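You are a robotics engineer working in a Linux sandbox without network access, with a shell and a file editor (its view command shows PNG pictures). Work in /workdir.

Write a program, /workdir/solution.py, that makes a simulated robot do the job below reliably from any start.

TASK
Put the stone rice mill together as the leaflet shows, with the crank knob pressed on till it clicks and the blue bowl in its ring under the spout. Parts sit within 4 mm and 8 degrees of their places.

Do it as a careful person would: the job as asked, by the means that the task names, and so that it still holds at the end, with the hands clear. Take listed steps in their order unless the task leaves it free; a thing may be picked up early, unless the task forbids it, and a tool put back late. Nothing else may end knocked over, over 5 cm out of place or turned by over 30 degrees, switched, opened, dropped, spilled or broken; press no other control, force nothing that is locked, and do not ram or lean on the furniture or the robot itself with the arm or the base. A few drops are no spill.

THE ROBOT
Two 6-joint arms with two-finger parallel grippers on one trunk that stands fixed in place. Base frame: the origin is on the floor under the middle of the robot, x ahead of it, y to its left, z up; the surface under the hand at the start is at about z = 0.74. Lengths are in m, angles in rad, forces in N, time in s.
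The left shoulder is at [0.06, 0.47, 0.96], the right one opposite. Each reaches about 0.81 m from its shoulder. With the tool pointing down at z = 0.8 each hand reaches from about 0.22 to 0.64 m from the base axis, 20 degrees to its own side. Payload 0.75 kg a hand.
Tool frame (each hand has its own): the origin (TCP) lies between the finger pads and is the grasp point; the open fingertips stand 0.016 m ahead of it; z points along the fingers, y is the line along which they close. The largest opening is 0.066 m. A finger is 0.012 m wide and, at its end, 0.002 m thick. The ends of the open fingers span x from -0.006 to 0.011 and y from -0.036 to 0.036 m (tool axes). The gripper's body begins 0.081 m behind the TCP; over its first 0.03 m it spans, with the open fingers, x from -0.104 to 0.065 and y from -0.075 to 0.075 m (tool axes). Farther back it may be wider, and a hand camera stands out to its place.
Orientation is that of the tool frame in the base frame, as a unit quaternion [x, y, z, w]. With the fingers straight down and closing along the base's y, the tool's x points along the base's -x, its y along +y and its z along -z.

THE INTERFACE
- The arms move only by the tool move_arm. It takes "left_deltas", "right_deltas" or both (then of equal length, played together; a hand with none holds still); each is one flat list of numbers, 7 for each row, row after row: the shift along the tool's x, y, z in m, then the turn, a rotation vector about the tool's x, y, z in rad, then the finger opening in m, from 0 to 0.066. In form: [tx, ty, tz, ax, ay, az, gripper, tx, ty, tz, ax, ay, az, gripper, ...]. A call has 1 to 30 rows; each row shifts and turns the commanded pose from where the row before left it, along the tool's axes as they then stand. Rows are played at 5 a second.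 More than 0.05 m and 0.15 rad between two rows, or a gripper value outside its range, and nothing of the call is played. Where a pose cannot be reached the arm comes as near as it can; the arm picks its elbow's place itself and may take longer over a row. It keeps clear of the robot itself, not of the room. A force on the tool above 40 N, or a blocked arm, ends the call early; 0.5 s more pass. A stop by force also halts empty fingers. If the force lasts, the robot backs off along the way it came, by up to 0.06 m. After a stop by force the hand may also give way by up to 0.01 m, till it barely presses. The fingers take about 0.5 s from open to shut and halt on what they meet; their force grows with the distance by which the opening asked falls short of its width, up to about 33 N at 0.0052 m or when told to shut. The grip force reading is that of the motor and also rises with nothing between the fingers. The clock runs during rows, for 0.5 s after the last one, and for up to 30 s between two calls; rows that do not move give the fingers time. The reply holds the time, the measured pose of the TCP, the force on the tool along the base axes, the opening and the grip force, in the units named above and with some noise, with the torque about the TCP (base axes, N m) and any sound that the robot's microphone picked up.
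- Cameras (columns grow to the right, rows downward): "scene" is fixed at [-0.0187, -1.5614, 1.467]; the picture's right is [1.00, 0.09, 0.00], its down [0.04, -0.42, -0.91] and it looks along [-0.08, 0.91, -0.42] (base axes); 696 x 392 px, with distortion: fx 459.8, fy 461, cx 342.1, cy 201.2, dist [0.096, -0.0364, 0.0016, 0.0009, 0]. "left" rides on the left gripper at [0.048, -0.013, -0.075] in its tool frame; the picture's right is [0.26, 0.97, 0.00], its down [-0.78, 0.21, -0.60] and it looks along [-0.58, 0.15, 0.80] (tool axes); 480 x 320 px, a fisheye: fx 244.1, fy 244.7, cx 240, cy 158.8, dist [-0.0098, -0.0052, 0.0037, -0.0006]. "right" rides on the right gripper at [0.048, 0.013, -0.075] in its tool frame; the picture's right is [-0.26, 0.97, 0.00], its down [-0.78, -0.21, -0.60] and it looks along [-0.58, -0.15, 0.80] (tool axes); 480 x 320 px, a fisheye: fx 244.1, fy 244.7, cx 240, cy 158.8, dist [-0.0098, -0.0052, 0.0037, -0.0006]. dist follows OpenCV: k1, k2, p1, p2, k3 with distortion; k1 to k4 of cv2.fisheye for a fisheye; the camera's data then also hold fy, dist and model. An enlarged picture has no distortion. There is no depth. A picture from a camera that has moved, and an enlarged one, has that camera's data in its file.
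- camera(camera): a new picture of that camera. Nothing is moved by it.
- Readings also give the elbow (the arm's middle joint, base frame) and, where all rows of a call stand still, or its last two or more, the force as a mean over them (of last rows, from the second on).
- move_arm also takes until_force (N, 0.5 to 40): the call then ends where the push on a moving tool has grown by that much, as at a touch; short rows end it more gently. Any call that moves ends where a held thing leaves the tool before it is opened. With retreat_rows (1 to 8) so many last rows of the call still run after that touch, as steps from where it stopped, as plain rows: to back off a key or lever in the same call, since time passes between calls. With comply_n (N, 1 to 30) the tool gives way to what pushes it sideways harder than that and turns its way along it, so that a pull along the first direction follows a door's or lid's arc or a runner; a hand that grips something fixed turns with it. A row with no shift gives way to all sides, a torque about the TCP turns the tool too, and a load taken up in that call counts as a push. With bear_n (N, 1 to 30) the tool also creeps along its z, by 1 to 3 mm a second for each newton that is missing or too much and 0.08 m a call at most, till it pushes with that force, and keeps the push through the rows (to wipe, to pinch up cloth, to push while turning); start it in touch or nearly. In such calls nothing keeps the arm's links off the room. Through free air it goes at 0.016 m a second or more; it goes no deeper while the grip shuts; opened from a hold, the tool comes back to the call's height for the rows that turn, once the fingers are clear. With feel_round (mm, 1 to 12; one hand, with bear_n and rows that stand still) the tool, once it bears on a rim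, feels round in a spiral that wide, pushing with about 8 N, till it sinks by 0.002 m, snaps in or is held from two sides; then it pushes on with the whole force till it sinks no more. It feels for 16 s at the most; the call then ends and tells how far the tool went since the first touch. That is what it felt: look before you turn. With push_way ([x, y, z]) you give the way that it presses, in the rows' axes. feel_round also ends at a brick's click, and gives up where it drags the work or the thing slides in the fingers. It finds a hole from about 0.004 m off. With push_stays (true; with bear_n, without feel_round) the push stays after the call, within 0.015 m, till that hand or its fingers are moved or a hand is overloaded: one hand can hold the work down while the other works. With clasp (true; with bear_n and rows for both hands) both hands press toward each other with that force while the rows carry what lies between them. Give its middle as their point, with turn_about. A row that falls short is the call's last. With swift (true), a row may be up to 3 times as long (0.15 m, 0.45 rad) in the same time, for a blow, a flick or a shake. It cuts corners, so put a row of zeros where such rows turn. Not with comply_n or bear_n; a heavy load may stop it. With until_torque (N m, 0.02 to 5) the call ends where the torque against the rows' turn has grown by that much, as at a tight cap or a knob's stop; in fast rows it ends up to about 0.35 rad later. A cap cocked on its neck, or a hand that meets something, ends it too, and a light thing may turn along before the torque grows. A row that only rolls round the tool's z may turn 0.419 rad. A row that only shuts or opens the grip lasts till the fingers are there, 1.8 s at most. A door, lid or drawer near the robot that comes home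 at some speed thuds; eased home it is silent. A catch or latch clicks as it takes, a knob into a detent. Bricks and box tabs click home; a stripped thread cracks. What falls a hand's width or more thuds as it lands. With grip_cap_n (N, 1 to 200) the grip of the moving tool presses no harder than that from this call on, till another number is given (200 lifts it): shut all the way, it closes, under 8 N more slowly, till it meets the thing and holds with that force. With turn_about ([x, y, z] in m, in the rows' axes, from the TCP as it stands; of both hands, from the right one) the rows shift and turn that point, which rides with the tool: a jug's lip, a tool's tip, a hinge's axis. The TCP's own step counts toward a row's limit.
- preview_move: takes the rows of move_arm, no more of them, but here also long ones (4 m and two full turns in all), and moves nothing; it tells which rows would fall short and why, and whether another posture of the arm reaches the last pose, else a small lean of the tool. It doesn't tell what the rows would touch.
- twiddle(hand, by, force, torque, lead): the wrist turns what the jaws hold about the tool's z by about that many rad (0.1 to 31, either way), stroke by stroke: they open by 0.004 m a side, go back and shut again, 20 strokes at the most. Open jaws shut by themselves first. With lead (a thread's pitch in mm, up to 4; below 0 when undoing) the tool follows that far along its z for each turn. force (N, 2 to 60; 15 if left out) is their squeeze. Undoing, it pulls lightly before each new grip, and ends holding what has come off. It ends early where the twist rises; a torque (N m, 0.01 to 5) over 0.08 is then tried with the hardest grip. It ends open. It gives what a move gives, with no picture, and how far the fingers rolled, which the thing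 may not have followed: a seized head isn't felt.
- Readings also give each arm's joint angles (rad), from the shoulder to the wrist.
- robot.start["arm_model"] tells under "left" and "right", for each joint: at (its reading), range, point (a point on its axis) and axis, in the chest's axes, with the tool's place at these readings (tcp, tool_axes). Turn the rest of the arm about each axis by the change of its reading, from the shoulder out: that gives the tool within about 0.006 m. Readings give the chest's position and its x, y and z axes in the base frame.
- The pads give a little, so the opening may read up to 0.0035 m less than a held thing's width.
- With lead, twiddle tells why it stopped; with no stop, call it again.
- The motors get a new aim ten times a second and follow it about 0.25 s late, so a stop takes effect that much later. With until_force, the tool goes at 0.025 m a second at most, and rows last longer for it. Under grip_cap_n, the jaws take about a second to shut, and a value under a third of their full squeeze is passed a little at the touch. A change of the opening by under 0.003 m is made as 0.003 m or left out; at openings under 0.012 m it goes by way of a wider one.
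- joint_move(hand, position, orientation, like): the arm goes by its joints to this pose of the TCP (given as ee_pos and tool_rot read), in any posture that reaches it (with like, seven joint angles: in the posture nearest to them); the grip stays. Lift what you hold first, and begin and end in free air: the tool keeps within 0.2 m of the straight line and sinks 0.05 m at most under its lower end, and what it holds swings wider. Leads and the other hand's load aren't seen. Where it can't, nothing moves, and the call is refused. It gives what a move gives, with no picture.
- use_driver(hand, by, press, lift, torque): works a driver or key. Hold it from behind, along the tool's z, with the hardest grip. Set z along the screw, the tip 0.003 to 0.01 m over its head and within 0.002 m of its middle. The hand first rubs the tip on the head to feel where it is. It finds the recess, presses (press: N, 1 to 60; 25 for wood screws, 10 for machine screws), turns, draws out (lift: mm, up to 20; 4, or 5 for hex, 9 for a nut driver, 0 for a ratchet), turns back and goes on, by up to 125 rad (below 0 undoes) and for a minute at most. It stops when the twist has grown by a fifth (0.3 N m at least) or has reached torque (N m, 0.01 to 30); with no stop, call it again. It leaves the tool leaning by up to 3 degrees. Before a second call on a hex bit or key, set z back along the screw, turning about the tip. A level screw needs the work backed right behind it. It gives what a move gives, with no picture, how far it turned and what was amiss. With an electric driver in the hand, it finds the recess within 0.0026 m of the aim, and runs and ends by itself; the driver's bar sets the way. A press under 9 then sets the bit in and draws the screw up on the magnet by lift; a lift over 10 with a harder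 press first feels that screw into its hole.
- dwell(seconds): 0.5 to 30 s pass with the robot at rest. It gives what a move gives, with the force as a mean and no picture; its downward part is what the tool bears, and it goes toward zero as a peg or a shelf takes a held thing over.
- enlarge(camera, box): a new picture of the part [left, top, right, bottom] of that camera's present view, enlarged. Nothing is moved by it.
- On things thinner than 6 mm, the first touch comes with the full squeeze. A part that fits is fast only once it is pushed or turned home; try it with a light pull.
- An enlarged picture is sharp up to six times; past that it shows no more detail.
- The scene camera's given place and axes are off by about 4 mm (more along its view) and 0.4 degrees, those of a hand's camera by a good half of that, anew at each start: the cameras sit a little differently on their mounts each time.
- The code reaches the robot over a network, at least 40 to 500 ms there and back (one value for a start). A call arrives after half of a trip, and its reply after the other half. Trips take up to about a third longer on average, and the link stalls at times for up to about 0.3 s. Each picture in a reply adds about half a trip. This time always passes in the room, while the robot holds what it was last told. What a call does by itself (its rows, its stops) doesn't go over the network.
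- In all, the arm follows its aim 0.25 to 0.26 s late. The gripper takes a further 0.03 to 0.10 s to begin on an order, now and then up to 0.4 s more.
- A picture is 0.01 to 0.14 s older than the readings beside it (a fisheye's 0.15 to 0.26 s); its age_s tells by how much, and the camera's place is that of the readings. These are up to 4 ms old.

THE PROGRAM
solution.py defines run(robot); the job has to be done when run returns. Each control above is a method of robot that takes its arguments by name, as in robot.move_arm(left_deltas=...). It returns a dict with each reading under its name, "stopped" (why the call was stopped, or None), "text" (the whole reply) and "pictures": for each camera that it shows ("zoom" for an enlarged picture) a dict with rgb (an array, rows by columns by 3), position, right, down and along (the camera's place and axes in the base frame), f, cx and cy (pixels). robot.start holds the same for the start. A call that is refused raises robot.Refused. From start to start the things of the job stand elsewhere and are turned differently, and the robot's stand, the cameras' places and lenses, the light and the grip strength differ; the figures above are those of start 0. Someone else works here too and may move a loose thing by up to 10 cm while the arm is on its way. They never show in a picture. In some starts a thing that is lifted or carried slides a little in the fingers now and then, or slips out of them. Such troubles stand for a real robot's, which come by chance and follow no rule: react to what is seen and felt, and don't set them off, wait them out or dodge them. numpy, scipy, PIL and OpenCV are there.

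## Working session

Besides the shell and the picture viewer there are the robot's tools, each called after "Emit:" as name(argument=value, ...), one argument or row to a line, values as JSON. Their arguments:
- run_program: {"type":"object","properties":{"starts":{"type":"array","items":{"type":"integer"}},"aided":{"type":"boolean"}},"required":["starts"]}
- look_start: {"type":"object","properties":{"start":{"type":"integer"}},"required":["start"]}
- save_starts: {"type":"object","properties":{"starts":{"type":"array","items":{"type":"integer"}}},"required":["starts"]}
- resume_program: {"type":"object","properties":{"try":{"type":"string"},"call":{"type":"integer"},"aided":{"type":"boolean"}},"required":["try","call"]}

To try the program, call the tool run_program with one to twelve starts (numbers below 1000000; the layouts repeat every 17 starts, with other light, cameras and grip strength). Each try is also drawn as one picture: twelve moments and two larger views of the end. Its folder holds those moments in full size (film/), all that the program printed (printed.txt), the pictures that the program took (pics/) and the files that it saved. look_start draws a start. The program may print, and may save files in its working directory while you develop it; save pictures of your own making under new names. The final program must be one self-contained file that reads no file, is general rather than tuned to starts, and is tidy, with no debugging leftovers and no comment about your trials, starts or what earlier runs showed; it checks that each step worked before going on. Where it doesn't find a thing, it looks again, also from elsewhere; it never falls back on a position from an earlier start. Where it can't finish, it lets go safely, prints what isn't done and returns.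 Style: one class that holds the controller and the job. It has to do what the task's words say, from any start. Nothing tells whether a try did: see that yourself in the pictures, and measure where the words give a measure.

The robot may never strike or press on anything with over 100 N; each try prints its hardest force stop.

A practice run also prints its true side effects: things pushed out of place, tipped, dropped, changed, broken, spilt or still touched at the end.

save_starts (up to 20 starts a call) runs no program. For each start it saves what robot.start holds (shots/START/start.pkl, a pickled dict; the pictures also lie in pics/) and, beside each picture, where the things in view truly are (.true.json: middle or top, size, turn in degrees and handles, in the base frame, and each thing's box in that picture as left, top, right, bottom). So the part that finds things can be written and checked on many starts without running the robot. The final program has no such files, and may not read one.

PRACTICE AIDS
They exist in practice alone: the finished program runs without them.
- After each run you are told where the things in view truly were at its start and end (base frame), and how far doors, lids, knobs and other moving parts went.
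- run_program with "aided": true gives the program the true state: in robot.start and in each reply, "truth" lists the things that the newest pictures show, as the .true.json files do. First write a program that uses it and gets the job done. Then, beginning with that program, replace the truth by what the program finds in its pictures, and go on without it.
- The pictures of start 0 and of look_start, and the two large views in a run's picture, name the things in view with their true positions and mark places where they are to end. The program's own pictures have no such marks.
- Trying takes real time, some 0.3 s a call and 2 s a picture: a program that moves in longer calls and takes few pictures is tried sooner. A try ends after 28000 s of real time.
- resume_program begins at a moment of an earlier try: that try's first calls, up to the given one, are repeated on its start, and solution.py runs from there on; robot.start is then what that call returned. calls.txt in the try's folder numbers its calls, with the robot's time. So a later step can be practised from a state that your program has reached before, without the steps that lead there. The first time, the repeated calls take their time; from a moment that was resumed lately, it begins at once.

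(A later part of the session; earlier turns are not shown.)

```bash
cd /workdir && cat src/f_job.py
```

```text
# ----------------------------------------------------------------- the job

SURE, PLAUSIBLE = 0.48, 0.25  # scores of a part that has been sighted


class MillAssembler:
    """Controls both arms and does the job. A step that does not work out raises RuntimeError."""

    def __init__(self, robot):
        self.robot = robot
        self.readings = dict(robot.start)
        self.lens = {hand: robot.start['pictures'][hand] for hand in HANDS}
        self.mount, self.bias = {}, dict.fromkeys(HANDS, 0.0)
        for hand in HANDS:  # the cameras' places are the reference; the tools' readings lie a little off it
            read, camera = self.read_pose(hand), self.told_pose(self.lens[hand])
            self.mount[hand] = shift(MOUNT[hand]) @ turn(rotation_vector(inverse(read) @ camera))
            self.bias[hand] = apply(read, MOUNT[hand]) - origin(camera)
        self.aim = {hand: self.read_pose(hand) for hand in HANDS}
        self.opening = dict.fromkeys(HANDS, WIDE_OPEN)
        self.lead = {hand: np.zeros(6) for hand in HANDS}  # how far the aim must lie off the pose that is wanted
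        self.errors = {hand: np.zeros(12) for hand in HANDS}  # six of the joints, six of the camera's mount
        self.white = {hand: np.ones(3) for hand in HANDS}
        self.table = Record(shape=[block((150, 1000), (-1000, 1000), (-40, 0))], pose=shift(0.74 * Z))
        self.mill = Record(shape=MILL, pose=None)
        self.board = Record(shape=BOARD, pose=None)
        self.leaflet = Record(shape=LEAFLET, pose=None)
        self.parts = {part.name: part for part in leaflet_parts()}
        self.held = {hand: None for hand in HANDS}

    # ---- readings

    def read_pose(self, hand):
        rotation = Rotation.from_quat(self.readings[hand + '_tool_rot']).as_rotvec()
        return shift(np.array(self.readings[hand + '_ee_pos']) - self.bias[hand]) @ turn(rotation)

    @staticmethod
    def told_pose(picture):
        axes = Rotation.from_matrix(np.c_[picture['right'], picture['down'], picture['along']])
        return shift(picture['position']) @ turn(axes.as_rotvec())

    def corrected(self, hand, T, sign=1):
        """The true tool pose for one as read or, with sign -1, the other way round."""
        return forward(hand, joints(hand, T) + sign * self.errors[hand][:6])

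    def tool(self, hand):
        return self.corrected(hand, self.read_pose(hand))

    def camera_on(self, hand, tool):
        return tool @ self.mount[hand] @ twist(self.errors[hand][6:], np.zeros(3))

    def width(self, hand):
        return self.readings[hand + '_gripper_width']

    # ---- moving

    def play(self, hand, poses, **options):
        """Sends the hand through the true poses, one row each; gives the reason of a stop."""
        aims = self.corrected(hand, np.array(poses), -1)
        for first in range(0, len(aims), 30):
            rows = []
            for aim in aims[first:first + 30]:
                step = inverse(self.aim[hand]) @ aim
                motion = np.r_[origin(step), rotation_vector(step)]
                motion = (motion / max(1, norm(motion[:3]) / 0.049, norm(motion[3:]) / 0.148)).round(6)
                self.aim[hand] = self.aim[hand] @ shift(motion[:3]) @ turn(motion[3:])
                rows += [*motion.tolist(), self.opening[hand]]
            self.readings.update(self.robot.move_arm(**{hand + '_deltas': rows}, **options))
            if self.readings['stopped']:
                self.aim[hand] = self.read_pose(hand)
                return self.readings['stopped']
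        return None

    def aimed(self, hand):
        return self.corrected(hand, self.aim[hand])

    def follow(self, hand, path, speed=0.03, rest=1):
        """Goes along a dense path at up to speed metres a row, easing in and out."""
        path = np.concatenate([[self.aimed(hand)], path])
        steps = inverse(path[:-1]) @ path[1:]
        effort = np.maximum(norm(origin(steps)) / speed, norm(rotation_vector(steps)) / min(4 * speed, 0.12))
        marks = np.r_[0, np.cumsum(effort + 1e-9)]
        count = int(marks[-1] + 1.5) + 1
        pace = np.minimum(np.minimum(np.arange(1, count + 1), np.arange(count, 0, -1)) / 2.5, 1)
        places = np.interp(np.cumsum(pace) / pace.sum() * marks[-1], marks, np.arange(len(path)))
        index = np.minimum(places.astype(int), len(steps) - 1)
        shares = (places - index)[:, None]
        poses = path[index] @ shift(shares * origin(steps[index])) @ turn(shares * rotation_vector(steps[index]))
        stopped = self.play(hand, [*poses, *[path[-1]] * rest])
        if stopped:
            raise RuntimeError(f'the {hand} arm was stopped: {stopped}')

    def things(self, *without):
        """Everything on the table whose place is known."""
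        bodies = [self.table, self.mill, self.board, self.leaflet, *self.parts.values()]
        skipped = [*without, *self.held.values()]
        return [body for body in bodies if body.pose is not None and not any(body is s for s in skipped)]

    def obstacles(self, hand):
        return self.things() + arm_bodies(other(hand), self.tool(other(hand)), self.width(other(hand)))

    def sag(self, hand):
        """How far the hand hangs below its aim, midway between the bounds that friction sets."""
        return (13 if self.held[hand] is self.parts['stone'] else 5) * MM

    def travel(self, hand, goal):
        part = self.held[hand]
        load = apply(part.in_hand, part.skin) if part else None
        path = route(hand, self.tool(hand), goal, max(self.width(hand), self.opening[hand]), self.obstacles(hand), load)
        if path is None:
            raise RuntimeError(f'the {hand} arm has no clear way')
        self.follow(hand, shift(self.sag(hand) * Z) @ path, 0.03 if part else 0.04)
        self.lead[hand] = gap(self.tool(hand), self.aimed(hand))

    def step_to(self, hand, wanted, gains=0.8):
        """One small move, after which the readings correct the lead; gives the error left."""
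        stopped = self.play(hand, [twist(self.lead[hand], origin(wanted)) @ wanted])
        if stopped:
            raise RuntimeError(f'the {hand} arm was stopped: {stopped}')
        error = gap(self.tool(hand), wanted)
        self.lead[hand] = self.lead[hand] + gains * error
        return error

    def lower(self, hand, goal):
        """Comes down to the pose in ever shorter steps, which keeps the joints sliding and the hand on its line."""
        start = self.tool(hand)
        offset = gap(goal, start)
        height = offset[5]
        while height > 0:
            height = max(0.0, height - np.clip(0.25 * height, 2.5 * MM, 10 * MM))
            aside = offset * max(0.0, 2.5 * height / offset[5] - 1.5)
            self.step_to(hand, twist(np.r_[aside[:5], height], origin(goal)) @ goal)
            if self.lead[hand][5] < self.sag(hand) - 24 * MM:
                raise RuntimeError(f'the {hand} hand met something on its way down')

    def rise(self, hand, height):
        """Goes straight up by at least the height."""
        start = twist(self.lead[hand] * [1, 1, 1, 1, 1, 0], origin(self.tool(hand))) @ self.tool(hand)
        start = shift(self.sag(hand) * Z) @ start
        self.follow(hand, straight(start, raised(hand, start, start[2, 3] + height + 10 * MM)), 0.012)

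    def set_fingers(self, hand, opening):
        self.opening[hand] = opening
        self.play(hand, [self.aimed(hand)])

    def park(self, hand):
        """Draws the arm back to its own side."""
        side = np.sign(SHOULDER[hand][1])
        goal = shift([0.31, 0.42 * side, 1.08]) @ spin(Z, -0.2 * side) @ spin(Y, np.pi)
        if norm(origin(self.tool(hand)) - origin(goal)) > 0.03:
            self.travel(hand, goal)
            aim = self.aim[hand]
            try:
                self.readings.update(self.robot.joint_move(
                    hand=hand, position=origin(aim).tolist(), like=self.readings[hand + '_joint angles'],
                    orientation=Rotation.from_matrix(aim[:3, :3]).as_quat().tolist()))
            except self.robot.Refused:
                pass

    # ---- looking

    def look(self, hand, point, size):
        """An enlarged picture around the point, about size metres across there."""
        lens = self.lens[hand]
        local = apply(inverse(self.camera_on(hand, self.tool(hand))), point)
        middle = np.array([lens['cx'], lens['cy']]) + lens['f'] * angle_between(local, Z) * unit(local[:2])
        half = np.clip(lens['f'] * np.arctan(size / 2 / norm(local)), 36, 155)
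        middle = np.clip(middle, half, np.array(lens['rgb'].shape[1::-1]) - half)
        box = np.r_[middle - half, middle + half].round().astype(int).tolist()
        picture = self.robot.enlarge(camera=hand, box=box)['pictures']['zoom']
        read = self.told_pose(picture) @ inverse(self.mount[hand])
        tool = self.corrected(hand, read)
        fingers = Record(shape=finger(1, self.width(hand)) + finger(-1, self.width(hand)), pose=tool)
        return Record(hand=hand, read=read, tool=tool, pose=self.camera_on(hand, tool), directions={}, colours=None,
                      focal=np.array([picture['f'], picture.get('fy', picture['f'])]),
                      centre=np.array([picture['cx'], picture['cy']]), white=self.white[hand],
                      image=cv2.GaussianBlur(picture['rgb'].astype(np.float32) + 12, (0, 0), 0.7),
                      blockers=[fingers, *arm_bodies(other(hand), self.tool(other(hand)), self.width(other(hand)))])

    def go_to_see(self, hand, target, options):
        """Moves to the first viewpoint that is within reach and clear; tells whether there was one."""
        poses = viewpoints(hand, target, np.array(options, float) * [1, DEG, DEG, DEG])
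        poses = poses[strain(hand, poses) < 2]
        poses = poses[clearance(hand, poses, self.width(hand), self.obstacles(hand)) > 0.025]
        eyes = origin(self.camera_on(hand, poses))
        screens = arm_bodies(other(hand), self.tool(other(hand)), self.width(other(hand)))
        poses = poses[np.min([hit(body, eyes, target - eyes) for body in screens], axis=0) > 0.9]
        for T in poses[:3]:
            try:
                self.travel(hand, T)
                return True
            except RuntimeError:
                pass
        return False

    # ---- calibrating

    def find_mill(self, hand):
        """Looks for the mill base all over the table, from one place after another."""
        for y, bearing in ((0.05, 0), (-0.15, 15), (0.25, -15), (-0.3, -15), (0.4, 15)):
            target = np.array([0.52, y, 0.86])
            if self.go_to_see(hand, target, [(d, bearing, e, 0) for e in (55, 45, 35) for d in (0.38, 0.42, 0.46)]):
                mill = spot_mill(self.look(hand, target, 0.7), self.table.pose[2, 3] + 12 * MM)
                if mill.match > 0.5:
                    self.mill.pose = shift(origin(mill.pose) * [1, 1, 0] + (self.table.pose[2, 3] + 12 * MM) * Z) \
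                        @ spin(Z, heading(mill.pose[:3, 0]))
                    return
        raise RuntimeError('the mill base was not found')

    def calibrate(self):
        """Learns the errors of the joints and camera mounts from views of the mill base."""
        sightings = []
        self.park('right')
        self.find_mill('left')
        for hand in HANDS:
            self.park(other(hand))
            stations = [(0, 50, 0), (35, 40, 35), (30, 65, -35), (-10, 30, -40), (-35, 45, 30), (-30, 65, -30),
                        (0, 28, 0), (0, 68, 40), (15, 50, 0), (-15, 55, 10), (20, 32, -15), (-20, 35, 15)]
            count = 0
            for i, (bearing, elevation, roll) in enumerate(stations):
                target = apply(self.mill.pose, [0.02, 0, 0.1])
                options = [(d, bearing * k, elevation * k + 35 * (1 - k), roll)
                           for k in (1, 0.75, 0.5, 0.25) for d in ((0.26, 0.3, 0.35, 0.4), (0.34, 0.4, 0.46))[i % 2]]
                if count < 8 and self.go_to_see(hand, target, options):
                    view = self.look(hand, target, 0.36)
                    mill = sight_mill(view, self.mill.pose, 0.04 if count > 1 else 0.16)
                    if mill.match > 0.5:
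                        sightings.append((view, inverse(view.pose) @ mill.pose))
                        self.solve_errors(sightings)
                        count += 1
            if count < 5:
                raise RuntimeError(f'the {hand} arm could not be calibrated')
            self.white[hand] = np.median([bed_colour(*s) for s in sightings if s[0].hand == hand], axis=0)
        self.table.pose = shift((self.mill.pose[2, 3] - 12 * MM) * Z)

    def solve_errors(self, sightings):
        """Sets the arms' errors and the mill's place to what explains the sightings best."""
        expected = np.r_[[3 * DEG] * 6, [0.3 * DEG] * 3, 2 * MM, 2 * MM, 4 * MM]
        height = self.table.pose[2, 3] + 12 * MM
        by_hand = {hand: [(view.read, seen) for view, seen in sightings if view.hand == hand] for hand in HANDS}

        def misfit(x):
            self.errors = {'left': x[:12], 'right': x[12:24]}
            self.mill.pose = shift(x[24:27]) @ spin(Z, x[27])
            terms = [x[:12] / expected, x[12:24] / expected, [(x[26] - height) / (2 * MM)]]
            for hand, pairs in by_hand.items():
                if pairs:
                    read, seen = np.swapaxes(pairs, 0, 1)
                    error = inverse(self.mill.pose) @ self.camera_on(hand, self.corrected(hand, read)) @ seen
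                    terms += [rotation_vector(error).ravel() / (0.25 * DEG),
                              (apply(error, 0.1 * Z) - 0.1 * Z).ravel() / (0.6 * MM)]
            return np.concatenate(terms)

        guess = np.r_[self.errors['left'], self.errors['right'], origin(self.mill.pose), heading(self.mill.pose[:3, 0])]
        misfit(least_squares(misfit, guess, loss='soft_l1', x_scale=0.01, max_nfev=25).x)

    # ---- finding

    def visit(self, hand, target):
        """Takes a hand's camera to where it has a wide view of the target."""
        self.park(other(hand))
        return self.go_to_see(hand, target, [(d, 0, e, 0) for e in (65, 55, 45, 35) for d in (0.36, 0.42)])

    def find_board(self):
        """Finds the board from views of both its ends; the leaflet stands behind it."""
        views = []
        for hand in HANDS[::-1]:
            for x, y in ((0.58, 0.36), (0.38, 0.33)):
                target = np.array([x, self.mill.pose[1, 3] + y * np.sign(SHOULDER[hand][1]), self.mill.pose[2, 3]])
                if self.visit(hand, target):
                    views.append(self.look(hand, target, 0.55))
        self.board.pose = self.leaflet.pose = spot_board(views, self.mill).pose

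    def levels(self):
        """Heights of the top faces on which a part may rest."""
        return self.mill.pose[2, 3] + np.array([-12, 0, 11, 98, 112, 150]) * MM

    def scan(self, hand, target, size):
        """Looks around the target for the parts that are not well known, and closely at each likely spot."""
        wide, height = self.look(hand, target, size), self.mill.pose[2, 3]
        for part in sorted(self.parts.values(), key=lambda part: -part.radius):
            if part.score > SURE:
                continue
            known = [body for body in self.parts.values() if body.score > SURE] + [self.mill]
            points = [on_level(wide, pixel, height + 0.015) for pixel in colour_spots(wide, part, known, height)]
            points = [p for p in points if (abs(apply(inverse(self.board.pose), p)[:2] - [0, 0.02]) < [0.56, 0.3]).all()]
            for point in points[:3]:
                view = self.look(hand, point, 3 * part.radius + 0.03)
                rivals = [rival for rival in self.parts.values() if rival is part or rival.score <= SURE
                          and rival.colours == part.colours]
                best = max((identify(rival, view, point, self.things(*rivals), self.levels()) for rival in rivals),
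                           key=lambda body: body.score)
                if best.score > max(PLAUSIBLE, self.parts[best.name].score):
                    self.parts[best.name].pose, self.parts[best.name].score = best.pose, best.score
                if part.score > SURE:
                    break

    def survey(self):
        """Looks from one place after another until all loose parts are found."""
        stations = [(hand, x, y * np.sign(SHOULDER[hand][1]))
                    for places in (((-0.08, 0.28), (0.1, 0.3), (-0.12, 0.06)), ((-0.14, 0.42), (0.1, 0.46), (0.14, 0.1)),
                                   ((-0.2, 0.2), (0.0, 0.15), (-0.1, -0.15), (0.2, 0.3)))
                    for hand in HANDS for x, y in places]
        for number, (hand, x, y) in enumerate(stations):
            if all(part.score > (SURE if number < 12 else PLAUSIBLE) for part in self.parts.values()):
                break
            target = origin(self.board.pose) + [x, y, 0]
            if self.visit(hand, target):
                self.scan(hand, target, 0.5)
        for part in self.parts.values():
            if part.pose is None:
                raise RuntimeError(f'the {part.name} was not found')
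            part.score = 1.0

    def refresh(self, hand, part):
        """Takes a close look at a resting part; searches for it if it is no longer where it was."""
        point = middle_of(part)
        view = self.look(hand, point, 2.4 * part.radius + 0.04)
        body = changed(part)
        settle(body, [view], self.things(part), 10 * MM)
        if body.score < SURE:
            body = identify(part, view, point, self.things(part), self.levels())
        if body.score > PLAUSIBLE:
            part.pose = body.pose
            return
        part.pose, part.score = None, 0.0
        self.scan(hand, point, 0.4)
        self.survey()

    def sight_load(self, hand, views, *targets):
        """Fits the held part, which may have slid in the fingers, and the bodies that it is to meet."""
        part, tool = self.held[hand], views[0].tool
        part.pose = tool @ part.in_hand
        others = self.things(*(target.source for target in targets))
        for reach in (3 * MM, 12 * MM):
            slides = grid([0], span(5 * reach / 0.2, 2 * DEG), [0], span(reach, 1.5 * MM), [0], span(reach, 1.5 * MM))
            search(part, views, tool @ twist(slides, np.zeros(3)) @ inverse(tool), [*others, *targets], 3.0)
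            fit([(part, slack(np.array([1, 3, 1]) * DEG, np.array([2, 1, 2]) * MM, tool)),
                 *((target, target.slack) for target in targets)], views, others)
            if part.match > 0.55:
                break
        part.in_hand = inverse(tool) @ part.pose

    # ---- carrying

    def seat_pose(self, part, parent):
        """Where the part belongs, given its parent; the stone's bar points away from the spout."""
        return shift(apply(parent.pose, part.mouth) - part.depth * Z) @ spin(Z, heading(-self.mill.pose[:3, 0]))

    def parent(self, part):
        return self.parts.get(part.parent, self.mill)

    def seat_place(self, part):
        yaws = wrap(np.arange(0, 360, 15 if part.round else 5) * DEG)
        return Record(poses=self.seat_pose(part, self.parent(part)) @ spin(Z, yaws), seat=True, floor=0.0,
                      costs=0.0 if part.round else 0.6 * abs(yaws) + 0.8 * (yaws != 0), lift=part.depth + 0.03)

    def plan(self, part):
        """The next leg of the part's way: straight to its seat or, if that is awkward, to a spot on the board."""
        bodies, ends = self.things(part), [resting_place(part, part.pose), self.seat_place(part)]
        leg = plan_carry(part, ends, bodies)
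        if leg is None or leg.cost > 2.5 * CARRY_COST:
            leg = plan_carry(part, [ends[0], *free_places(part, self.board, bodies[1:]), ends[1]], bodies)
        if leg is None:
            raise RuntimeError(f'there is no way to carry the {part.name}')
        return leg

    def pick(self, part, hold):
        """Takes the part up; tells whether it was still where the hold expects it."""
        hand, part.pose = hold.hand, hold.pose
        self.park(other(hand))
        self.opening[hand] = hold.opening
        top = apply(part.pose, part.skin)[:, 2].max()
        self.travel(hand, raised(hand, hold.tool, max(top + 0.03, hold.tool[2, 3] + 0.04)))
        self.refresh(hand, part)
        if (norm(middle_of(part) - apply(hold.pose, part.shape[0].middle)) > 12 * MM
                or angle_between(part.pose[:3, 2], hold.pose[:3, 2]) > 12 * DEG):
            return False
        part.pose = min(part.pose @ part.likenesses, key=lambda pose: norm(gap(pose, hold.pose)[:3]))
        self.lower(hand, part.pose @ inverse(hold.pose) @ hold.tool)
        self.set_fingers(hand, 0.0)
        part.in_hand, self.held[hand] = inverse(self.tool(hand)) @ part.pose, part
        self.check_grip(hand)
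        self.rise(hand, 0.03)
        self.check_grip(hand)
        self.sight_load(hand, [self.look(hand, apply(self.tool(hand) @ part.in_hand, part.shape[0].middle),
                                         2.2 * part.radius + 0.02)])
        return True

    def check_grip(self, hand):
        part = self.held[hand]
        if not -5 * MM < self.width(hand) - part.grasps.width < 3 * MM:
            raise RuntimeError(f'the {part.name} is not rightly in the fingers')

    def load_view(self, hand, camera, points):
        """A picture, by either hand's camera, that shows the held part and the points."""
        part = self.held[hand]
        points = np.r_[apply(self.tool(hand) @ part.in_hand, part.skin), points]
        middle = (points.min(0) + points.max(0)) / 2
        return self.look(camera, middle, 2 * norm(points - middle).max() + 0.02)

    def aligned(self, hand, pose):
        """The tool pose that brings the held part to the pose; a round part is not turned about its axis."""
        part = self.held[hand]
        if part.round:
            now = self.tool(hand) @ part.in_hand
            pose = shift(origin(pose)) @ turn_onto(now[:3, 2], pose[:3, 2]) @ shift(-origin(now)) @ now
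        return pose @ inverse(part.in_hand)

    def press_down(self, hand, goal, push):
        """Lowers the held part until the aim lies by the push beyond where it has stopped; gives its height."""
        height = self.tool(hand)[2, 3] - goal[2, 3]
        while True:
            height -= 2 * MM
            beyond = -self.step_to(hand, shift(height * Z) @ goal, 0.0)[5]
            if beyond > push or height < -push - 6 * MM:
                return height + beyond

    def release(self, hand, opening):
        """Eases the push, lets go and draws the hand up and away."""
        part, tool = self.held[hand], self.tool(hand)
        self.step_to(hand, shift((10 * MM - self.sag(hand) - 2 * MM) * Z) @ tool, 0.0)
        part.pose, self.held[hand] = tool @ part.in_hand, None
        self.set_fingers(hand, opening)
        self.rise(hand, apply(part.pose, part.skin)[:, 2].max() - tool[2, 3] + 0.035)

    def set_down(self, hand, hold):
        """Stands or lays the held part on the board."""
        part = self.held[hand]
        self.travel(hand, shift(0.035 * Z) @ hold.tool)
        self.check_grip(hand)
        self.sight_load(hand, [self.load_view(hand, hand, [origin(hold.pose)])])
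        goal = self.aligned(hand, hold.pose)
        self.lower(hand, shift(4 * MM * Z) @ goal)
        self.press_down(hand, goal, 3 * MM)
        self.release(hand, hold.opening)
        part.pose = shift((origin(part.pose) - origin(hold.pose)) * [1, 1, 0]) @ hold.pose

    # ---- fitting

    def watch(self, hand, target):
        """Sets the other hand's camera low beside the target."""
        options = [(d, b, e, 0) for d in (0.24, 0.3, 0.37, 0.44) for e in (25, 35) for b in (0, 20, -20, 40, -40)]
        return self.go_to_see(other(hand), target, options)

    def sight_seat(self, hand, cameras, pose):
        """Looks at the held part and its parent; gives the pose that the part is to end at."""
        part = self.held[hand]
        parent = self.parent(part)
        mouth = apply(parent.pose, part.mouth)
        around = mouth + grid([-1, 1], [-1, 1], [0]) * (0.045 if parent is self.mill else 0.02)
        target = changed(parent, source=parent, slack=slack([0.3 * DEG, 0.3 * DEG, 1 * DEG], 1 * MM))
        self.sight_load(hand, [self.load_view(hand, camera, around) for camera in cameras], target)
        if min(part.match, target.match) < 0.3:
            raise RuntimeError(f'the {part.name} and its seat could not be lined up')
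        return shift(origin(self.seat_pose(part, target)) - origin(pose)) @ pose

    def insert(self, hand, hold):
        """Lines the held part up over its seat, lowers it in and lets go."""
        part = self.held[hand]
        self.travel(hand, shift((part.depth + 0.03) * Z) @ hold.tool)
        self.check_grip(hand)
        cameras = [hand, other(hand)] if self.watch(hand, origin(hold.pose) + part.depth * Z) else [hand]
        goal = self.aligned(hand, self.sight_seat(hand, cameras, hold.pose))
        self.lower(hand, shift((part.depth + 12 * MM) * Z) @ goal)
        goal = self.aligned(hand, self.sight_seat(hand, cameras, hold.pose))
        self.lower(hand, shift((part.depth + 1 * MM) * Z) @ goal)
        height = self.press_down(hand, goal, 8 * MM)
        self.sight_seat(hand, cameras, hold.pose)
        if height > 2 * MM:
            raise RuntimeError(f'the {part.name} did not go in')
        self.release(hand, hold.opening)
        part.seated = True

    def assemble(self, part):
        while not part.seated:
            leg = self.plan(part)
            hand = leg.hold.hand
            if self.pick(part, leg.hold):
                hold = best_hold(hand, part, leg.place, inverse(leg.hold.pose) @ leg.hold.tool, self.things())
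                (self.insert if leg.place.seat else self.set_down)(hand, hold)
```

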